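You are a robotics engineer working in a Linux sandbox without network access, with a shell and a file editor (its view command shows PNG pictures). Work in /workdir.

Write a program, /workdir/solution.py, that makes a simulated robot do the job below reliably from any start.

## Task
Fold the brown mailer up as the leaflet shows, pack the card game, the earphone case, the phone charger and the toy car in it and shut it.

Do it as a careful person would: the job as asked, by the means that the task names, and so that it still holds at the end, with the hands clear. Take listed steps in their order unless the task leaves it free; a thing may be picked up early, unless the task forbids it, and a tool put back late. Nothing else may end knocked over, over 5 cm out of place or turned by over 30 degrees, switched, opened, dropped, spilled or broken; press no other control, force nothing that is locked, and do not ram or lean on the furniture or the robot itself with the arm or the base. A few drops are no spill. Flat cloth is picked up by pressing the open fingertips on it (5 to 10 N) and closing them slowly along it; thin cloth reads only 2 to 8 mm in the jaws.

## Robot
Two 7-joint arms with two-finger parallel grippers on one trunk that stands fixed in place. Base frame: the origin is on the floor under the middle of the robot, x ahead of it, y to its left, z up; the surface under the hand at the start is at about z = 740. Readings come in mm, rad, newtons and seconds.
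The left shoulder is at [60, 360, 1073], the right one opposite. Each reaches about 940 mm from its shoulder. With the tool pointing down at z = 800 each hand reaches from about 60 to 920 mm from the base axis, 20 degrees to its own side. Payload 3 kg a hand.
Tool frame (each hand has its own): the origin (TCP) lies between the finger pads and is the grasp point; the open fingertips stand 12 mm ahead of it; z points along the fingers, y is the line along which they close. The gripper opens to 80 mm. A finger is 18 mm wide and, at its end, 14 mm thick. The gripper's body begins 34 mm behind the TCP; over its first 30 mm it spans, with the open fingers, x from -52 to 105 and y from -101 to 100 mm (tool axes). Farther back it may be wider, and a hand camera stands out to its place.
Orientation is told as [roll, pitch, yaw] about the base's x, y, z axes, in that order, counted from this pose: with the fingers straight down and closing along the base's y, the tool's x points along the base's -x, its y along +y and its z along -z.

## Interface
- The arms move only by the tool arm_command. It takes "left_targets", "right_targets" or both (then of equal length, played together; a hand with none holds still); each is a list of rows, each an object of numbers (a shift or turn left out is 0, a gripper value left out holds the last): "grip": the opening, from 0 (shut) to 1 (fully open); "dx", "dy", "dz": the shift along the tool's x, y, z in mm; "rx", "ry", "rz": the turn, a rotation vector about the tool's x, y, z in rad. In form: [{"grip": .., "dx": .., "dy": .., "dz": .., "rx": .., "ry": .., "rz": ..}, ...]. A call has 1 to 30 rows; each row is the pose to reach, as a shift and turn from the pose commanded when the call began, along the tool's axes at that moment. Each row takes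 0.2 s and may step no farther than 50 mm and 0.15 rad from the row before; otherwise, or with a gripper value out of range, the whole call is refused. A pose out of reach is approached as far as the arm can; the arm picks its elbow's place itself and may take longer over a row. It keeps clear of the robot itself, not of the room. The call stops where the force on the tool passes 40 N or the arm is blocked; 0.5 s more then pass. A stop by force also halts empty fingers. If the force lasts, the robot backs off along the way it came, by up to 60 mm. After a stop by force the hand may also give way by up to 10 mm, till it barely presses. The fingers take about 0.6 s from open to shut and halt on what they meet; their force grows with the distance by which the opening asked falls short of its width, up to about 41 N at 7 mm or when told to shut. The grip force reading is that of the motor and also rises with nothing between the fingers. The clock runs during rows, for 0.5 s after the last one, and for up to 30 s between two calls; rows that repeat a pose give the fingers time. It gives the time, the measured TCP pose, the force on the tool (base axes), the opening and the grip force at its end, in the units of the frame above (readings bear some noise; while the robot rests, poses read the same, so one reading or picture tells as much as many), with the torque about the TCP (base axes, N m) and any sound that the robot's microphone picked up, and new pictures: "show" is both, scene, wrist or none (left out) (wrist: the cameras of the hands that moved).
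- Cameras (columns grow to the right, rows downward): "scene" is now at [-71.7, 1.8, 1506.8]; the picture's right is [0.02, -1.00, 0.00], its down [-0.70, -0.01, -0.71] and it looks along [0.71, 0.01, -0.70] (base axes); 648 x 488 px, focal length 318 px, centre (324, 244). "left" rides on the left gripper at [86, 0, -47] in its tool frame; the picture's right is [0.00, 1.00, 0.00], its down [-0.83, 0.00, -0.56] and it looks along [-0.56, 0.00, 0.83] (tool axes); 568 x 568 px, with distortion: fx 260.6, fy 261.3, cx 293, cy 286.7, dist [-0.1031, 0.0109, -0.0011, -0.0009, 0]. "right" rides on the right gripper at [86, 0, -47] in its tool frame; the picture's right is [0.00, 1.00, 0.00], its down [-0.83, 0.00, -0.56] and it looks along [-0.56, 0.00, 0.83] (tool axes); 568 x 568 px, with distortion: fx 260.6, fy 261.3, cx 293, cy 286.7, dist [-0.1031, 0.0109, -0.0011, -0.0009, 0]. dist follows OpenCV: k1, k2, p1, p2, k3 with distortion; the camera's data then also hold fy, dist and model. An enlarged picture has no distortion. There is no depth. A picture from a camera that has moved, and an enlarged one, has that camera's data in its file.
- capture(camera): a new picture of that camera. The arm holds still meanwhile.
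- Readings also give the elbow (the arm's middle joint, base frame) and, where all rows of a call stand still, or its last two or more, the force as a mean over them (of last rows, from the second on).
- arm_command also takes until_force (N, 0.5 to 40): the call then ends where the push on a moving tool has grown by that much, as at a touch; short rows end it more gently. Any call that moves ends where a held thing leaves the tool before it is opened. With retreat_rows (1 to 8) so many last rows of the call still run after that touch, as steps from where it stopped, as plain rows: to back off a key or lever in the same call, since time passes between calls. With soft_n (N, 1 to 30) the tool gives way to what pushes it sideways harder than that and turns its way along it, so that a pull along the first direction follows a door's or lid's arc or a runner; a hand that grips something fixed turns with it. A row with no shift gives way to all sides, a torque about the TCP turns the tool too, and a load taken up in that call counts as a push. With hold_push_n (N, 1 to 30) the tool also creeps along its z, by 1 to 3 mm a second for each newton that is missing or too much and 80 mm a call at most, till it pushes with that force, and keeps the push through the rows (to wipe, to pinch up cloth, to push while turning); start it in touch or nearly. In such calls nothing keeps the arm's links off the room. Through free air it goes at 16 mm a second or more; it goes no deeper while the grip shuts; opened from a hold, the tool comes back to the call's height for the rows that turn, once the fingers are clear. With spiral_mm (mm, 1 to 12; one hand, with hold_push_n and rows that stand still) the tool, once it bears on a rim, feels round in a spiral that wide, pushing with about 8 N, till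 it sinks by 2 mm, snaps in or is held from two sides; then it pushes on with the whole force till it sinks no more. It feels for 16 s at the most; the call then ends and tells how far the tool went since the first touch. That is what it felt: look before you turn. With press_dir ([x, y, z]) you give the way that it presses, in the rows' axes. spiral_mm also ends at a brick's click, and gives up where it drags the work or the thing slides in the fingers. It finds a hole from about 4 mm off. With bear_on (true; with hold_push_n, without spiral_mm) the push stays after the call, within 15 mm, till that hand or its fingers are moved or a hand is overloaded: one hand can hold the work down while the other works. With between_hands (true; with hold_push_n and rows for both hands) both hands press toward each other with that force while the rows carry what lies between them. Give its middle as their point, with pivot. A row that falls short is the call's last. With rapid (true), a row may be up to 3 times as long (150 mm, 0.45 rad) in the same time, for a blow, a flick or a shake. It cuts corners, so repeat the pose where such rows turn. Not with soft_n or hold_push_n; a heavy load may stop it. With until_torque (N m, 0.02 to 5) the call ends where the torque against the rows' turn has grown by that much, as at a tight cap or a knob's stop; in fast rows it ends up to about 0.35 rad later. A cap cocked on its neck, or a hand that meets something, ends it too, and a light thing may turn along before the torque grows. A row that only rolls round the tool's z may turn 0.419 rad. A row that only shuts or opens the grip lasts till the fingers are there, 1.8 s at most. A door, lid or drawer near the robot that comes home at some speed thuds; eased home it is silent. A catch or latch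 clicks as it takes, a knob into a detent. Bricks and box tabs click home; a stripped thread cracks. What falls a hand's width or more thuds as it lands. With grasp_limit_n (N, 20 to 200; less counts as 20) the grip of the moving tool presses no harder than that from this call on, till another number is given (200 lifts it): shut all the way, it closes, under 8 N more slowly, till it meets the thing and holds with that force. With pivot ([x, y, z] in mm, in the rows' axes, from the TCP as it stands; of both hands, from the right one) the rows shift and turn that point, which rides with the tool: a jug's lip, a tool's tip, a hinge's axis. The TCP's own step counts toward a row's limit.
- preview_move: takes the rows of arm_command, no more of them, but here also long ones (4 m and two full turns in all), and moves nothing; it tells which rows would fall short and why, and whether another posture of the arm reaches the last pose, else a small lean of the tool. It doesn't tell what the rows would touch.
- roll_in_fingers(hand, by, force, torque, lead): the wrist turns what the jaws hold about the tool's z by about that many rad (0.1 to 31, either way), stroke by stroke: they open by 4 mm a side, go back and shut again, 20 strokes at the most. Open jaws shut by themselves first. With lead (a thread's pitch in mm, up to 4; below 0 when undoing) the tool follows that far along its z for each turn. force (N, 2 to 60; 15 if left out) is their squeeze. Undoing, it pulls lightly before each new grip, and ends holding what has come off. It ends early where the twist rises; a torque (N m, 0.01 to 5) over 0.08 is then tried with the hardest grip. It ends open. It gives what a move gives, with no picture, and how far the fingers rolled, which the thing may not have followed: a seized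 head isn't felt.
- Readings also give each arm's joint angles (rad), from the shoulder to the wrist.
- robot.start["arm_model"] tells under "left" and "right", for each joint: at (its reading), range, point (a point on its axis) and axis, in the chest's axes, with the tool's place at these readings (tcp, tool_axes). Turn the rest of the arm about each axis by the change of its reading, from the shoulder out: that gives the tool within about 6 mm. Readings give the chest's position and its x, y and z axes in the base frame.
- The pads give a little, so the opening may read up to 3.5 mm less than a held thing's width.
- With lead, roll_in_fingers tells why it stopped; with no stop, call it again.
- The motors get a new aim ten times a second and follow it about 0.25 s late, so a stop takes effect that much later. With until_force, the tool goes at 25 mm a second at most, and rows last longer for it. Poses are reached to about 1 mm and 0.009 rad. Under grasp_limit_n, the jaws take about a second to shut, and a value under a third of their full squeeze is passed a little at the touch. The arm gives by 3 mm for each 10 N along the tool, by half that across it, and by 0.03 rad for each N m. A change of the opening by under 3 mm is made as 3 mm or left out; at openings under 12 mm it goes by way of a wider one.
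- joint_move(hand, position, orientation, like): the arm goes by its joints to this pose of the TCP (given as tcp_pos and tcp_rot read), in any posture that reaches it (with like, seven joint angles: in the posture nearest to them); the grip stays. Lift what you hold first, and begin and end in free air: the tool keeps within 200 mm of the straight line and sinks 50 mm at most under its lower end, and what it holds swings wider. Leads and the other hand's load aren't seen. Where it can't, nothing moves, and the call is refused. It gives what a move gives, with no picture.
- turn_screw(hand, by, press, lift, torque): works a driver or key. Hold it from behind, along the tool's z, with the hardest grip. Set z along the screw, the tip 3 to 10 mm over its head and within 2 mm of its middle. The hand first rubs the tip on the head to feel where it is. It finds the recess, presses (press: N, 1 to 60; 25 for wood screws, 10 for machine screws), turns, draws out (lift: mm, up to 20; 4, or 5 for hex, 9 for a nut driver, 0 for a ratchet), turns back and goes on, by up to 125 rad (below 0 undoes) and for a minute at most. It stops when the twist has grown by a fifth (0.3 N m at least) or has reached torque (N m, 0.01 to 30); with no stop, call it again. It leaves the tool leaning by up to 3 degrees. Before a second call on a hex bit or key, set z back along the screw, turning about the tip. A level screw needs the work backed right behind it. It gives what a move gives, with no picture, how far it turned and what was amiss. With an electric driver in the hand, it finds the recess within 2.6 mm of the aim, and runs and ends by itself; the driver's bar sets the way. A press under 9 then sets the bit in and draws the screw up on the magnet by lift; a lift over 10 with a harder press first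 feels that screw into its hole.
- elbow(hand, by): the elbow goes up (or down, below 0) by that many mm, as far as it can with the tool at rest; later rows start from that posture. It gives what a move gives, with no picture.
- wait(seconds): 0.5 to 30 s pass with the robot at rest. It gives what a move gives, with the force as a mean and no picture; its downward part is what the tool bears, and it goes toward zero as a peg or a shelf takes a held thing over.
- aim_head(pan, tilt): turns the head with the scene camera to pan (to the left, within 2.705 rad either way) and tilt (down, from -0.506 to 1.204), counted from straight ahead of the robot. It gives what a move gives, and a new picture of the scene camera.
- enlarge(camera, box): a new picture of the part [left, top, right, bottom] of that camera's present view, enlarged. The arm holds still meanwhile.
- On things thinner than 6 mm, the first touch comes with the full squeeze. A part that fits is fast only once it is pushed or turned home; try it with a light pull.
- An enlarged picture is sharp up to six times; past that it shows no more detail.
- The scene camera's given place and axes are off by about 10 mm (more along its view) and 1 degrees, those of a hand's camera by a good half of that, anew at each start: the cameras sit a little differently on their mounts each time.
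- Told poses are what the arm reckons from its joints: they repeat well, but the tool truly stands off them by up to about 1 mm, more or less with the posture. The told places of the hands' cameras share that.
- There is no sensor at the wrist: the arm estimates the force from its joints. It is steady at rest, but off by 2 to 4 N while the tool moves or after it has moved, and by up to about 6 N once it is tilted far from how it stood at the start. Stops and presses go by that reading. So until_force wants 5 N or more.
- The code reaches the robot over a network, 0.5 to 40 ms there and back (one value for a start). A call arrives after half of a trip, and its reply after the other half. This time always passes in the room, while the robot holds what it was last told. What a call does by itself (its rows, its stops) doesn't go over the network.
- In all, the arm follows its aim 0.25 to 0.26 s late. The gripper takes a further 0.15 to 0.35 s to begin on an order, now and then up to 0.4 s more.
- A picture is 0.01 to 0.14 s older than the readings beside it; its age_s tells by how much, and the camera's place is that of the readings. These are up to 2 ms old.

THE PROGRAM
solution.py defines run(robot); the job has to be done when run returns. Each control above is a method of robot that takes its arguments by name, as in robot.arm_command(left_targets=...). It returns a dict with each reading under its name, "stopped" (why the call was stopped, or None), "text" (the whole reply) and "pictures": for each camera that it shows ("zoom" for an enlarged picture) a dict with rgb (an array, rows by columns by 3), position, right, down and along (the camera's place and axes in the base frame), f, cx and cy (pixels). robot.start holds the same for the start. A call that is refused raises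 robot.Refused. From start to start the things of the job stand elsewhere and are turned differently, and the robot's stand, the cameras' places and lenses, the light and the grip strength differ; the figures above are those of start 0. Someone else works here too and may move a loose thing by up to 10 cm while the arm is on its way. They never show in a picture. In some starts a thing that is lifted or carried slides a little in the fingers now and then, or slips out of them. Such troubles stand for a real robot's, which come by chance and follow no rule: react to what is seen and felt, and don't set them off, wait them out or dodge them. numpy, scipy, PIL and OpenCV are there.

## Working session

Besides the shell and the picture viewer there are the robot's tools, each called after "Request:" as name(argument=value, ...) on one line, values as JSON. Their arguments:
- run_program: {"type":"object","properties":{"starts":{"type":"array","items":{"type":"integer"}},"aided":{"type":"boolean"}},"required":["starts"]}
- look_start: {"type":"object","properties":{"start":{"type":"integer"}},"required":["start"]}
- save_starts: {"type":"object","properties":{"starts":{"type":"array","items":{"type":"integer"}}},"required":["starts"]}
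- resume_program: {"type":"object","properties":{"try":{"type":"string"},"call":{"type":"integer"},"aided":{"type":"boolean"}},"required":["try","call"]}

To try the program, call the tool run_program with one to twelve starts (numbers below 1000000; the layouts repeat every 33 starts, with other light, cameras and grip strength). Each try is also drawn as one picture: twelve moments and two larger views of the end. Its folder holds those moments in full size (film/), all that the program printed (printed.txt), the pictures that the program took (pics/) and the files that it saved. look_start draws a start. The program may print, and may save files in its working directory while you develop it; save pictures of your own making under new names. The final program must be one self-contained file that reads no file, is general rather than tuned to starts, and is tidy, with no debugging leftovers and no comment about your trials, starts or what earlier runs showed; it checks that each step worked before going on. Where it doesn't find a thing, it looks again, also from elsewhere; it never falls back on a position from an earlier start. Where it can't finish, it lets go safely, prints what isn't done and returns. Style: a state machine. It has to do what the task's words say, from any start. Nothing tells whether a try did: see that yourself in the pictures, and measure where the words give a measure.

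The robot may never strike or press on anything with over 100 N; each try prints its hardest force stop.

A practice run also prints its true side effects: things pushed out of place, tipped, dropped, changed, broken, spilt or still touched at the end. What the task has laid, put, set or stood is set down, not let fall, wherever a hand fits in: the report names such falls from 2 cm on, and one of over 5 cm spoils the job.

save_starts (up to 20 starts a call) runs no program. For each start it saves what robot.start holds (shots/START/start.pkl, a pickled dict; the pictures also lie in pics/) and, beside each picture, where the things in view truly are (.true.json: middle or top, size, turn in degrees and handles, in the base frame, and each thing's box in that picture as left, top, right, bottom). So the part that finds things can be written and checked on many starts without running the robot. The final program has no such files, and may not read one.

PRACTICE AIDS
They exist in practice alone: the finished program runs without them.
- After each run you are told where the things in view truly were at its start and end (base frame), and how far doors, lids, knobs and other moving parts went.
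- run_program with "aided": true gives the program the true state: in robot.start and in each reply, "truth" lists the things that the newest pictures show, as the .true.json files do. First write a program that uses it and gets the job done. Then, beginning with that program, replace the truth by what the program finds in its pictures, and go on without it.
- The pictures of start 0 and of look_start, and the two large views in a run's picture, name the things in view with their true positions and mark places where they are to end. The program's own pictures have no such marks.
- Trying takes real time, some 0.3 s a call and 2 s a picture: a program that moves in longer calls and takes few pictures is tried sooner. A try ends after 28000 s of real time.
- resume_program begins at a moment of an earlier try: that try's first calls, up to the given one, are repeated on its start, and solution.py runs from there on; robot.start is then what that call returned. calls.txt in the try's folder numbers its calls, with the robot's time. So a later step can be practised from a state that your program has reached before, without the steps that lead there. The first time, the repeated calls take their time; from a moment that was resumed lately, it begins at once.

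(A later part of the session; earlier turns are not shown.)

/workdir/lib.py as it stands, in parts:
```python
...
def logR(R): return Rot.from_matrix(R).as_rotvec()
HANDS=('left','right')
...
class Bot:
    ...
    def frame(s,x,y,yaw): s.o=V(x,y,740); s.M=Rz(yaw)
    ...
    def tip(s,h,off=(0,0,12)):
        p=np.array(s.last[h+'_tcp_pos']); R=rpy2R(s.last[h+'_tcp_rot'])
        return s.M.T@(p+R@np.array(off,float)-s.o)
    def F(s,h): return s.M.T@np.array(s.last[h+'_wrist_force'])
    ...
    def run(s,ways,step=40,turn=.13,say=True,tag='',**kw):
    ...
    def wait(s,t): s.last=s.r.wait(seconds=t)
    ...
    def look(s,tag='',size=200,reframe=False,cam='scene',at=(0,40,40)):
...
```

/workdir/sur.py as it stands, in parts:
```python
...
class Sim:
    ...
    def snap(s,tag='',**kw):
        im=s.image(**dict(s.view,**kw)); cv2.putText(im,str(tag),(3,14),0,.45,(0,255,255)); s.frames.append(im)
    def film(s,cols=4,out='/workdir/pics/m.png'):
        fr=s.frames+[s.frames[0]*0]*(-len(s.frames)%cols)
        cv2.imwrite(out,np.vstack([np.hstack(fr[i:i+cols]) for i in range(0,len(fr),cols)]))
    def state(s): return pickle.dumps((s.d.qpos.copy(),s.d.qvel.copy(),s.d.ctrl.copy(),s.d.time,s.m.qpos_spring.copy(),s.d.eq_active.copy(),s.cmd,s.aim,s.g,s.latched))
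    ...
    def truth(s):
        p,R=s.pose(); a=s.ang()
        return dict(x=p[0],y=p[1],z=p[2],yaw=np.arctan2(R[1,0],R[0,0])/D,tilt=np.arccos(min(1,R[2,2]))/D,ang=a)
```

View /workdir/pics/m.png

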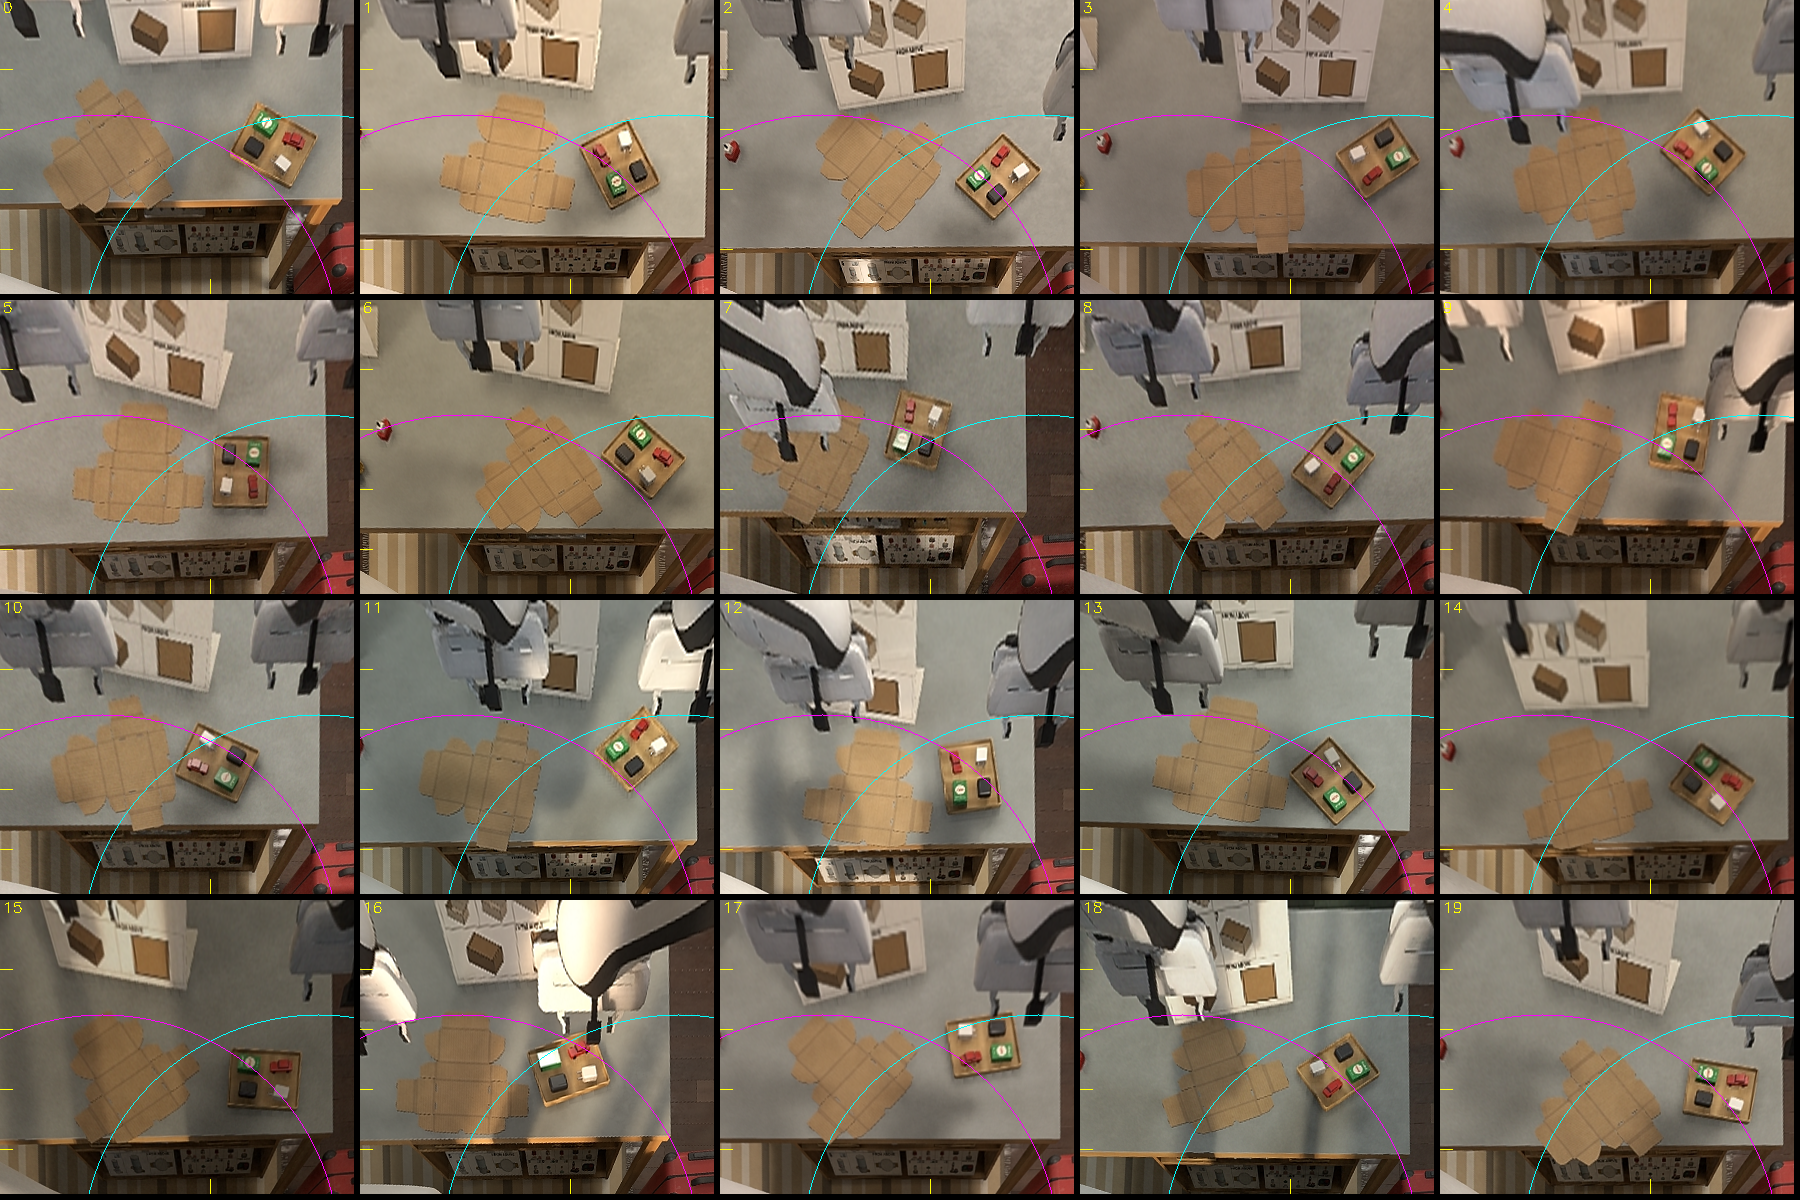

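```bash
cd /workdir
cat > cho.py <<'E'
import numpy as np
from scipy.spatial.transform import Rotation as Rot
D=np.pi/180
R0=np.diag([-1.,1,-1])
def rv(v): return Rot.from_rotvec(v).as_matrix()
def Rz(a): return rv([0,0,a*D])
def V(*a): return np.array(a,float)
def cs(a): return V(np.cos(a*D),np.sin(a*D))
def T(yaw=0,lx=0,ly=0): return rv([-ly*D,lx*D,0])@Rz(yaw)@R0
def P(at,R,gap=None,off=(0,0,12)): return (V(*at)-R@V(*off),R,gap)
UP=(-9,0,12); LOW=(9,0,12)
def front_arc(th,x=-70):
    c,s=cs(th); lam=np.interp(th,[100,170],[30,18]); R=T(90,0,-lam)
    if th<=60: return P((x,-56.5-58*c-1.5*s+8,1.5+58*s-1.5*c-13.9),R,0,UP)
    r=np.interp(th,[60,120,180],[42,46,47]); y,z=-56.5-r*c-1.5*s,1.5+r*s-1.5*c
    z+=max(0,18*np.sin((th+lam-180)*D))
    return P((x,y,z),R,0,UP)
def lid_tip(B,lid,tuck,r):
    """point at r along back wall, lid and tuck flap, on their outer face"""
    p=V(56.5,1.5); a=0
    for L,da in ((58,B),(110,lid),(52.6,tuck)):
        a+=da; p=p+min(L,r)*cs(a); r-=L
        if r<=0: break
    return p+1.5*cs(a-90),a
def back_path(x=-62):
    way=[]
    for B in (0,3,7,12,17,22,27,33):
        (y,z),a=lid_tip(B,max(0,B-4)*.7,max(0,B-15)*.15,220.6)
        way.append(P((x,y-8,z-13.9),T(270,0,30),0,UP))
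    for B,lid,tuck,r,lam in ((40,24,4,204,34),(48,28,4,200,42),(56,28,2,180,48),(64,25,0,150,50),(72,20,0,120,50),(82,12,0,85,48),(95,5,0,55,44),(108,0,0,46,40)):
        (y,z),a=lid_tip(B,lid,tuck,r); way.append(P((x,y,z),T(270,0,lam),0,UP))
    return way
def back_arc(th,x=-62,lam=40):
    (y,z),a=lid_tip(th,0,0,46)
    return P((x,y,z+max(0,18*np.sin((th+lam-180)*D))),T(270,0,lam),0,UP)
def lower(p,d): return (p[0]-V(0,0,d),p[1],p[2])
def fold_front(b):
    Rh=T(270,0,25); R=T(90,0,-30); x=-70; h=lambda z:P((50,21,z),Rh,50,LOW)
    b.move(left=[h(50),h(9)],right=[P((x,-128,60),R,0,UP),P((x,-126,10),R,0,UP)])
    b.move(left=[h(5),h(-4)],right=[P((x,-122,-8),R,0,UP),P((x,-112,-21),R,0,UP)],step=[16,6])
    b.move(right=[P((x,-106.5,-21),R,0,UP)]+[front_arc(a) for a in (0,10,20,30,40,50,60,75,90)],step=12); b.see('F90')
    b.move(right=[front_arc(a) for a in (105,120,135,150,160,168,174,178)],step=12); b.see('F180')
    b.move(right=[front_arc(a) for a in (170,150,130,110,90,70)]+[P((x,-110,75),R,0,UP)],step=20)
    b.move(left=[h(20),P((0,120,70),Rh)],step=[10,40]); b.see('F rel')
def fold_back(b):
    Rh=T(90,0,-22); R=T(270,0,30); x=-62; h=lambda y,z:P((45,y,z),Rh,50,LOW)
    b.move(right=[h(-40,85),h(-8,80),h(-8,30),h(-30,9)],left=[P((x,200,70),R,0,UP),P((x,260,60),R,0,UP),P((x,290,50),R,0,UP),P((x,289,10),R,0,UP)])
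    b.move(right=[h(-30,5),h(-30,-4)],left=[P((x,285,-8),R,0,UP),P((x,275,-21),R,0,UP)],step=[16,6])
    way=back_path()
    b.move(left=[P((x,269,-21),R,0,UP)]+way[:8],step=20); b.see('B33')
    b.move(left=way[8:12],step=20); b.see('B64')
    b.move(left=way[12:],step=20); b.see('B108')
    b.move(left=[back_arc(a) for a in (120,135,150,160,168,174,178)],step=12); b.see('B180')
    b.move(left=[back_arc(a) for a in (170,150,130)]+[back_arc(110,lam=48),P((x,65,35),T(270,0,58),0,UP)],step=20); b.see('back')
    b.move(left=[P((x,130,35),T(270,0,58),0,UP),P((x,215,60),T(270,0,45),0,UP)],step=30)
    b.move(right=[h(-25,20),h(-8,30),h(-15,85)],step=[10,30,30]); b.see('B rel')
E
cat > sb.py <<'E'
"""Bot for the stand-in"""
import time,sys; from sur import *; from lib import Bot,rpy2R,logR
import numpy as np
class SB(Bot):
    quiet=False; err=np.zeros(3)
    def move(s,step=40,turn=.13,**kw):
        ways={h:[(s.o+s.M@w[0],s.M@w[1],w[2]) for w in kw.pop(h)] for h in ('left','right') if h in kw}
        n=max(map(len,ways.values()))
        ways={h:w+[w[-1]]*(n-len(w)) for h,w in ways.items()}
        r=s.run(ways,step=step,turn=turn,say=False,**kw)
        if r['stopped']=='force': s.stops+=1; s.quiet or print('   STOP')
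        return r
    def dense(s,h,way,step,turn):
        st=np.resize(step,len(way)) if np.ndim(step) else [step]*len(way); p,R=s.p[h],s.R[h]; cnt=[]
        for w,t in zip(way,st):
            cnt.append(int(max(np.ceil(np.linalg.norm(w[0]-p)/t-1e-6),np.ceil(np.linalg.norm(logR(R.T@w[1]))/turn-1e-6),1))); p,R=w[0],w[1]
        return cnt
    stops=0
    def locate(s):
        q=s.r.truth(); s.frame(q['x']+s.err[0],q['y']+s.err[1],q['yaw']+s.err[2]); s.ang=q['ang']
    def see(s,tag,**kw):
        q=s.r.truth(); r=s.r; s.ang=q['ang']; s.log=getattr(s,'log',{}); s.log[tag]=q
        if s.quiet: return
        d=s.M.T@(np.array([q['x'],q['y'],q['z']])-s.o)
        print('%-8s t%.0f d(%.0f %.0f %.0f) yaw%.0f tilt%.0f'%(tag,r.d.time,*d,q['yaw'],q['tilt']),' '.join('%s=%.0f'%kv for kv in q['ang'].items() if abs(kv[1])>2.5),'| pk %.0f %.0f'%tuple(r.peak.values()),*['%s:%.0f'%(k.replace('left','L').replace('right','R'),v) for k,v in r.touch.items()],*r.latched)
        r.touch={}; r.peak={h:0 for h in r.peak}; r.snap(tag,**kw)
E
cat > t1.py <<'E'
from sb import *; import cho
s=Sim(pose=(455,150,0)); b=SB(s); b.locate(); s.view=dict(az=195,el=15,dist=520,at=(0,60,70))
cho.fold_front(b); cho.fold_back(b); s.film(4); open('st1.pkl','wb').write(s.state())
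E
python t1.py
```

```text
F90      t8 d(-1 1 1) yaw-1 tilt0 F=85 | pk 20 5
   STOP
F180     t9 d(-0 3 1) yaw-2 tilt0 F=128 LFe=-4 RFe=-4 | pk 20 41
   STOP
F rel    t12 d(2 6 5) yaw-2 tilt5 F=124 LFe=-6 RFe=-5 | pk 20 47
B33      t20 d(42 30 47) yaw-0 tilt53 F=53 B=-12 lid=-20 LFe=-5 | pk 3 25 L.palm>tuck:1
B64      t22 d(42 4 57) yaw-0 tilt82 F=82 B=16 lid=-102 tuck=-9 LFe=-5 | pk 5 26 L.palm>tuck:2 R.box>base:6
B108     t24 d(42 0 58) yaw1 tilt85 F=85 B=-21 lid=-131 tuck=-8 LFe=-5 Lo=-3 | pk 13 28 L.palm>tuck:1 R.box>base:12 R.pilot>B:1
   OFF left 7.1 0.163
B180     t26 d(41 -8 58) yaw3 tilt92 F=91 B=-42 lid=-133 tuck=14 LFe=-5 Lo=-3 Lw=-16 | pk 26 31 R.box>base:27 L.box>Lw:20
   OFF left 7.4 0.15
back     t28 d(43 5 57) yaw2 tilt80 F=80 B=-26 lid=-125 tuck=13 LFe=-5 Lo=-3 Lw=-9 | pk 27 39 L.box>Lw:24 R.box>base:27
B rel    t31 d(43 39 40) yaw-0 tilt43 F=47 B=-12 lid=-52 LFe=-5 Lo=-3 Lw=-8 | pk 9 28 R.box>base:2
```

View /workdir/pics/m.png

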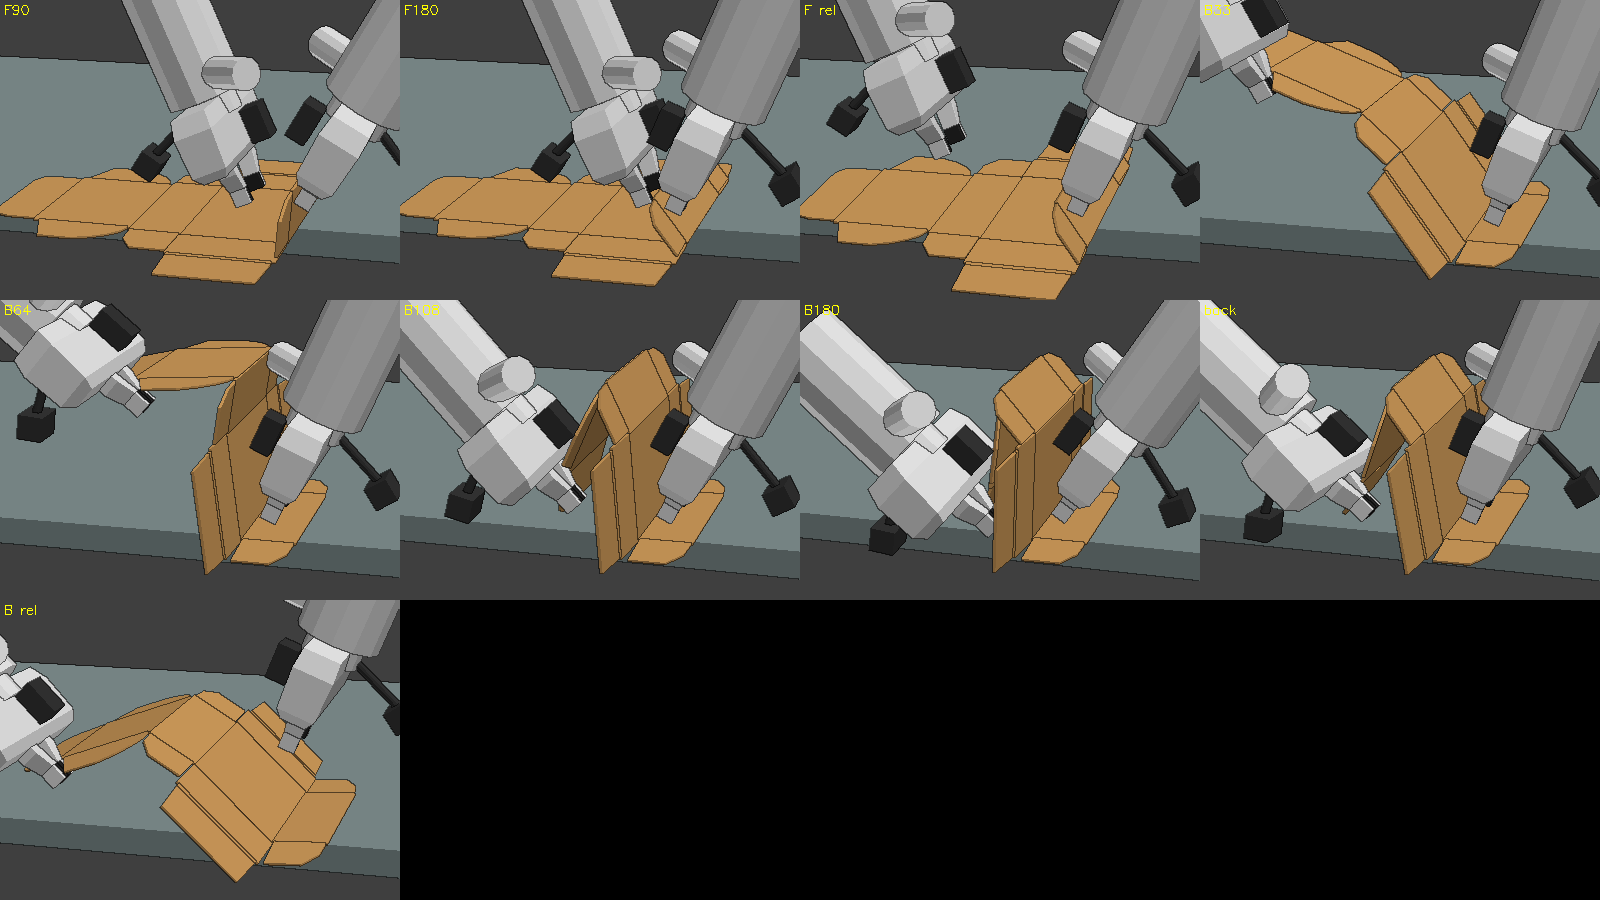

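```bash
cd /workdir && cat >> lib.py <<'E'
def _move(s,step=40,turn=.13,**kw):
    ways={h:[(s.o+s.M@w[0],s.M@w[1],w[2]) for w in kw.pop(h)] for h in ('left','right') if h in kw}
    n=max(map(len,ways.values()))
    ways={h:w+[w[-1]]*(n-len(w)) for h,w in ways.items()}
    r=s.run(ways,step=step,turn=turn,say=False,**kw)
    if r['stopped'] and 'until_force' not in kw and getattr(s,'strict',True): s.see('STOP'); raise Halt()
    return r
def _dense(s,h,way,step,turn):
    st=np.resize(step,len(way)) if np.ndim(step) else [step]*len(way); p,R=s.p[h],s.R[h]; cnt=[]
    for w,t in zip(way,st):
        cnt.append(int(max(np.ceil(np.linalg.norm(w[0]-p)/t-1e-6),np.ceil(np.linalg.norm(logR(R.T@w[1]))/turn-1e-6),1))); p,R=w[0],w[1]
    return cnt
def _see(s,tag,size=180,**kw):
    print(tag,'t=%.0f'%s.last['time'],*[f"{h[0]}{s.tip(h).round()} F{s.F(h).round()} g{s.last[h+'_finger_gap']:.0f}" for h in HANDS])
    s.look('',size=size)
def _locate(s):
    s.look('locate',reframe=True)
class Halt(Exception): pass
Bot.move=_move; Bot.dense=_dense; Bot.see=_see; Bot.locate=_locate
def run(robot):
    b=Bot(robot)
    try: main(b,robot)
    except Halt: print('halted')
E
cat > mk.sh <<'E'
#!/bin/sh
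cd /workdir; cat lib.py cho.py exp/$1.py > solution.py; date
E
sed -i 's/^def P(at/def P(at/' cho.py
cat > exp/e15.py <<'E'
def main(b,robot):
    b.frame(453,149,0)
    Rh=T(270,0,25); R=T(90,0,-30); x=-70; h=lambda z:P((50,21,z),Rh,50,LOW)
    b.move(left=[P((20,110,70),Rh),h(50),h(9)],right=[P((x,-128,70),R,0,UP),P((x,-128,60),R,0,UP),P((x,-126,10),R,0,UP)])
    b.move(left=[h(5),h(-5)],right=[P((x,-122,-8),R,0,UP),P((x,-112,-21),R,0,UP)],step=[16,6]); b.see('hold')
    b.move(right=[P((x,-106.5,-21),R,0,UP)]+[front_arc(a) for a in (0,10,20,30,40,50,60,75,90)],step=12); b.see('F90')
    for A in ((105,120,135),(150,),(160,),(170,),(178,)):
        b.move(right=[front_arc(a) for a in A],step=10); b.see(A[-1])
    b.move(right=[front_arc(a) for a in (170,150,130,110,90,70)],step=20); b.see('rel')
    b.move(right=[front_arc(a) for a in (90,110,130,150,160,170,178)],step=12); b.wait(6); b.see('again')
    b.move(right=[front_arc(a) for a in (170,150,130,110,90,70)],step=20); b.see('rel')
E
./mk.sh e15
```

```text
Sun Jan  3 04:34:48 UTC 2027
```

Request:
resume_program(try="runs/024_start3", call=11, aided=true)

```text
start 3: the program ran to its end; ended at 39 s after 23 calls; force stops 0; side effects: parcel is still touched; picture: runs/025_start3/film.png
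truly, at the start (base frame, mm): brown mailer middle [608.0, 56.0, 741.0], turned 3.0 degrees; card game middle [704.0, -373.0, 753.0], turned -151.0 degrees; brown mailer inside top [608.0, 60.0, 743.0], turned 3.0 degrees; earphone case middle [769.0, -326.0, 755.0], turned -60.0 degrees; phone charger middle [717.0, -245.0, 755.0], turned -66.0 degrees; toy car middle [646.0, -288.0, 754.0], turned -50.0 degrees; brown mailer back wall middle [603.0, 142.0, 741.0], turned to -0.0 degrees (shut 90.0, open 0.0); brown mailer lid middle [598.0, 225.0, 741.0], turned to -0.0 degrees (shut 90.0, open 0.0); brown mailer left back ear middle [488.0, 133.0, 741.0], turned to 0.0 degrees (shut 90.0, open 0.0); brown mailer right back ear middle [718.0, 147.0, 741.0], turned to 0.0 degrees (shut 90.0, open 0.0); brown mailer left outer wall middle [486.0, 49.0, 741.0], turned to -0.0 degrees (shut 90.0, open 0.0); brown mailer right outer wall middle [730.0, 64.0, 741.0], turned to -0.0 degrees (shut 90.0, open 0.0); brown mailer front wall middle [613.0, -29.0, 741.0], turned to 0.0 degrees (shut 90.0, open 0.0); brown mailer left lid wing middle [495.0, 220.0, 741.0], turned to 0.0 degrees (shut 90.0, open 0.0); brown mailer right lid wing middle [701.0, 233.0, 741.0], turned to 0.0 degrees (shut 90.0, open 0.0); brown mailer left wall top middle [453.0, 47.0, 741.0], turned to -0.0 degrees (shut 90.0, open 0.0)
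truly, at the end (base frame, mm): brown mailer middle [454.0, 152.0, 741.0], turned -1.0 degrees; card game middle [704.0, -373.0, 753.0], turned -151.0 degrees; brown mailer inside top [455.0, 156.0, 743.0], turned -1.0 degrees; earphone case middle [769.0, -326.0, 755.0], turned -60.0 degrees; phone charger middle [717.0, -245.0, 755.0], turned -66.0 degrees; toy car middle [646.0, -288.0, 754.0], turned -50.0 degrees; brown mailer left front ear middle [343.0, 85.0, 770.0], turned to -36.3 degrees (shut 90.0, open 0.0); brown mailer right outer wall middle [577.0, 150.0, 742.0], turned to -0.0 degrees (shut 90.0, open 0.0); brown mailer front wall middle [454.0, 98.0, 770.0], turned to 94.4 degrees (shut 90.0, open 0.0); brown mailer back wall middle [456.0, 238.0, 742.0], turned to 0.0 degrees (shut 90.0, open 0.0); brown mailer right back ear middle [571.0, 235.0, 742.0], turned to 0.0 degrees (shut 90.0, open 0.0); brown mailer right front ear middle [562.0, 80.0, 770.0], turned to -40.6 degrees (shut 90.0, open 0.0); brown mailer right wall top middle [609.0, 150.0, 742.0], turned to -0.0 degrees (shut 90.0, open 0.0); brown mailer left outer wall middle [332.0, 154.0, 741.0], turned to -0.3 degrees (shut 90.0, open 0.0); brown mailer left wall top middle [300.0, 154.0, 741.0], turned to -0.0 degrees (shut 90.0, open 0.0); brown mailer right inner wall middle [641.0, 149.0, 742.0], turned to 0.0 degrees (shut 90.0, open 0.0)
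truly, parts that move: brown mailer back wall turns from 90 (shut) to 0 (open) degrees: -0 at the start, -0 to 0.1 on the way, 0 at the end; brown mailer lid turns from 90 (shut) to 0 (open) degrees: -0 at the start, -0 to -0 on the way, 0 at the end; brown mailer left back ear turns from 90 (shut) to 0 (open) degrees: 0 at the start, 0 to 0 on the way, 0 at the end; brown mailer right back ear turns from 90 (shut) to 0 (open) degrees: 0 at the start, 0 to 0 on the way, 0 at the end; brown mailer left outer wall turns from 90 (shut) to 0 (open) degrees: -0 at the start, -0.3 to -0 on the way, -0.3 at the end; brown mailer right outer wall turns from 90 (shut) to 0 (open) degrees: -0 at the start, -0 to -0 on the way, -0 at the end; brown mailer front wall turns from 90 (shut) to 0 (open) degrees: 0 at the start, 0 to 159.1 on the way, 94.4 at the end; brown mailer left lid wing turns from 90 (shut) to 0 (open) degrees: 0 at the start, 0 to 0 on the way, 0 at the end
hold t=19 l[50. 12.  6.] F[-5. -1. 24.] g50 r[ -70. -120.  -25.] F[-0.  0.  0.] g0
  TRUTH  ([453.0, 149.0, 741.0], 0.0, 0) Lo=-0 Lt=-0 Ro=0 Rt=-0 Ri=0 F=0 B=0 LFe=0 RFe=0 RBe=0
F90 t=21 l[50. 13.  6.] F[-5. -0. 25.] g50 r[-70. -68.  42.] F[-2. -5. -0.] g0
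  TRUTH  ([453.0, 150.0, 741.0], 0.0, 0) Lo=-0 Lt=-0 Ro=0 Rt=-0 Ri=0 F=86 B=0 LFe=0 RFe=0 RBe=0
135 t=23 l[50. 13.  6.] F[-4. -1. 23.] g50 r[-70. -34.  34.] F[-2. -2.  1.] g0
  TRUTH  ([453.0, 150.0, 741.0], 0.0, 0) Lo=-0 Lt=-0 Li=-0 Ro=0 Rt=-0 F=131 B=0 LFe=0 RFe=0 RBe=0
150 t=24 l[50. 13.  6.] F[-4. -1. 24.] g50 r[-70. -28.  28.] F[ -3. -10.  10.] g0
  TRUTH  ([453.0, 151.0, 741.0], 0.0, 0) Lo=-0 Lt=-0 Li=-0 Ro=-0 Rt=-0 F=142 B=0 LFe=-13 RFe=-13 RBe=0
160 t=25 l[51. 13.  6.] F[-3. -1. 23.] g50 r[-70. -25.  24.] F[ -4. -10.  15.] g0
  TRUTH  ([454.0, 151.0, 741.0], 0.0, 0) Lo=-0 Lt=-0 Li=-0 Ro=-0 Rt=-0 F=148 B=0 LFe=-28 RFe=-28 RBe=0
170 t=26 l[51. 13.  6.] F[-3. -0. 23.] g50 r[-70. -21.  19.] F[-5. -8. 16.] g0
  TRUTH  ([454.0, 151.0, 741.0], -1.0, 0) Lo=-0 Lt=-0 Li=-0 Ro=-0 Rt=-0 F=156 B=0 LFe=-57 RFe=-57 RBe=0
178 t=26 l[51. 14.  6.] F[-3.  0. 23.] g50 r[-69. -20.  16.] F[ -5. -10.  22.] g0
  TRUTH  ([454.0, 151.0, 741.0], -1.0, 0) Lo=-0 Lt=-0 Ro=-0 Rt=-0 F=159 B=0 LFe=-66 RFe=-72 LBe=0 RBe=0
rel t=28 l[51. 14.  6.] F[-3. -0. 24.] g50 r[-70. -81.  38.] F[-1.  0.  0.] g0
  TRUTH  ([454.0, 151.0, 741.0], -1.0, 0) Lo=-0 Lt=-0 Ro=-0 Rt=-0 Ri=0 F=84 B=0 LFe=-32 RFe=-34 RBe=0
again t=38 l[51. 14.  6.] F[-1.  2. 24.] g50 r[-69. -20.  16.] F[-3. -9. 21.] g0
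  TRUTH  ([454.0, 152.0, 741.0], -1.0, 0) Lo=-0 Lt=-0 Li=-0 Ro=-0 Rt=-0 F=159 B=0 LFe=-66 RFe=-73 RBe=0
rel t=39 l[51. 14.  6.] F[-2.  3. 24.] g50 r[-70. -80.  37.] F[-1.  1.  0.] g0
  TRUTH  ([454.0, 152.0, 741.0], -1.0, 0) Lo=-0 Lt=-0 Ro=-0 Rt=-0 Ri=0 F=94 B=0 LFe=-36 RFe=-41 RBe=0
```

```bash
cd /workdir; ls; ls exp runs; wc -l lib.py cho.py sur.py sb.py t1.py
```

```text
__pycache__
cho.py
exp
fithand.py
geo.py
lib.py
lib0.py
mk.sh
mont.py
pics
rect.py
runs
sb.py
shots
solution.py
st1.pkl
start0
sur.py
t0.py
t1.py
top.py
exp:
e1.py
e10.py
e11.py
e12.py
e13.py
e14.py
e15.py
e2.py
e3.py
e4.py
e5.py
e6.py
e7.py
e8.py
e9.py

runs:
002_start0
003_start0
004_start1
005_start1
006_start1
007_start1
008_start1
009_start1
010_start1
011_start1
012_start1
013_start3
014_start3
015_start3
016_start3
017_start3
018_start3
019_start3
020_start3
021_start3
022_start3
023_start3
024_start3
025_start3
  125 lib.py
   56 cho.py
  194 sur.py
   26 sb.py
    3 t1.py
  404 total
```

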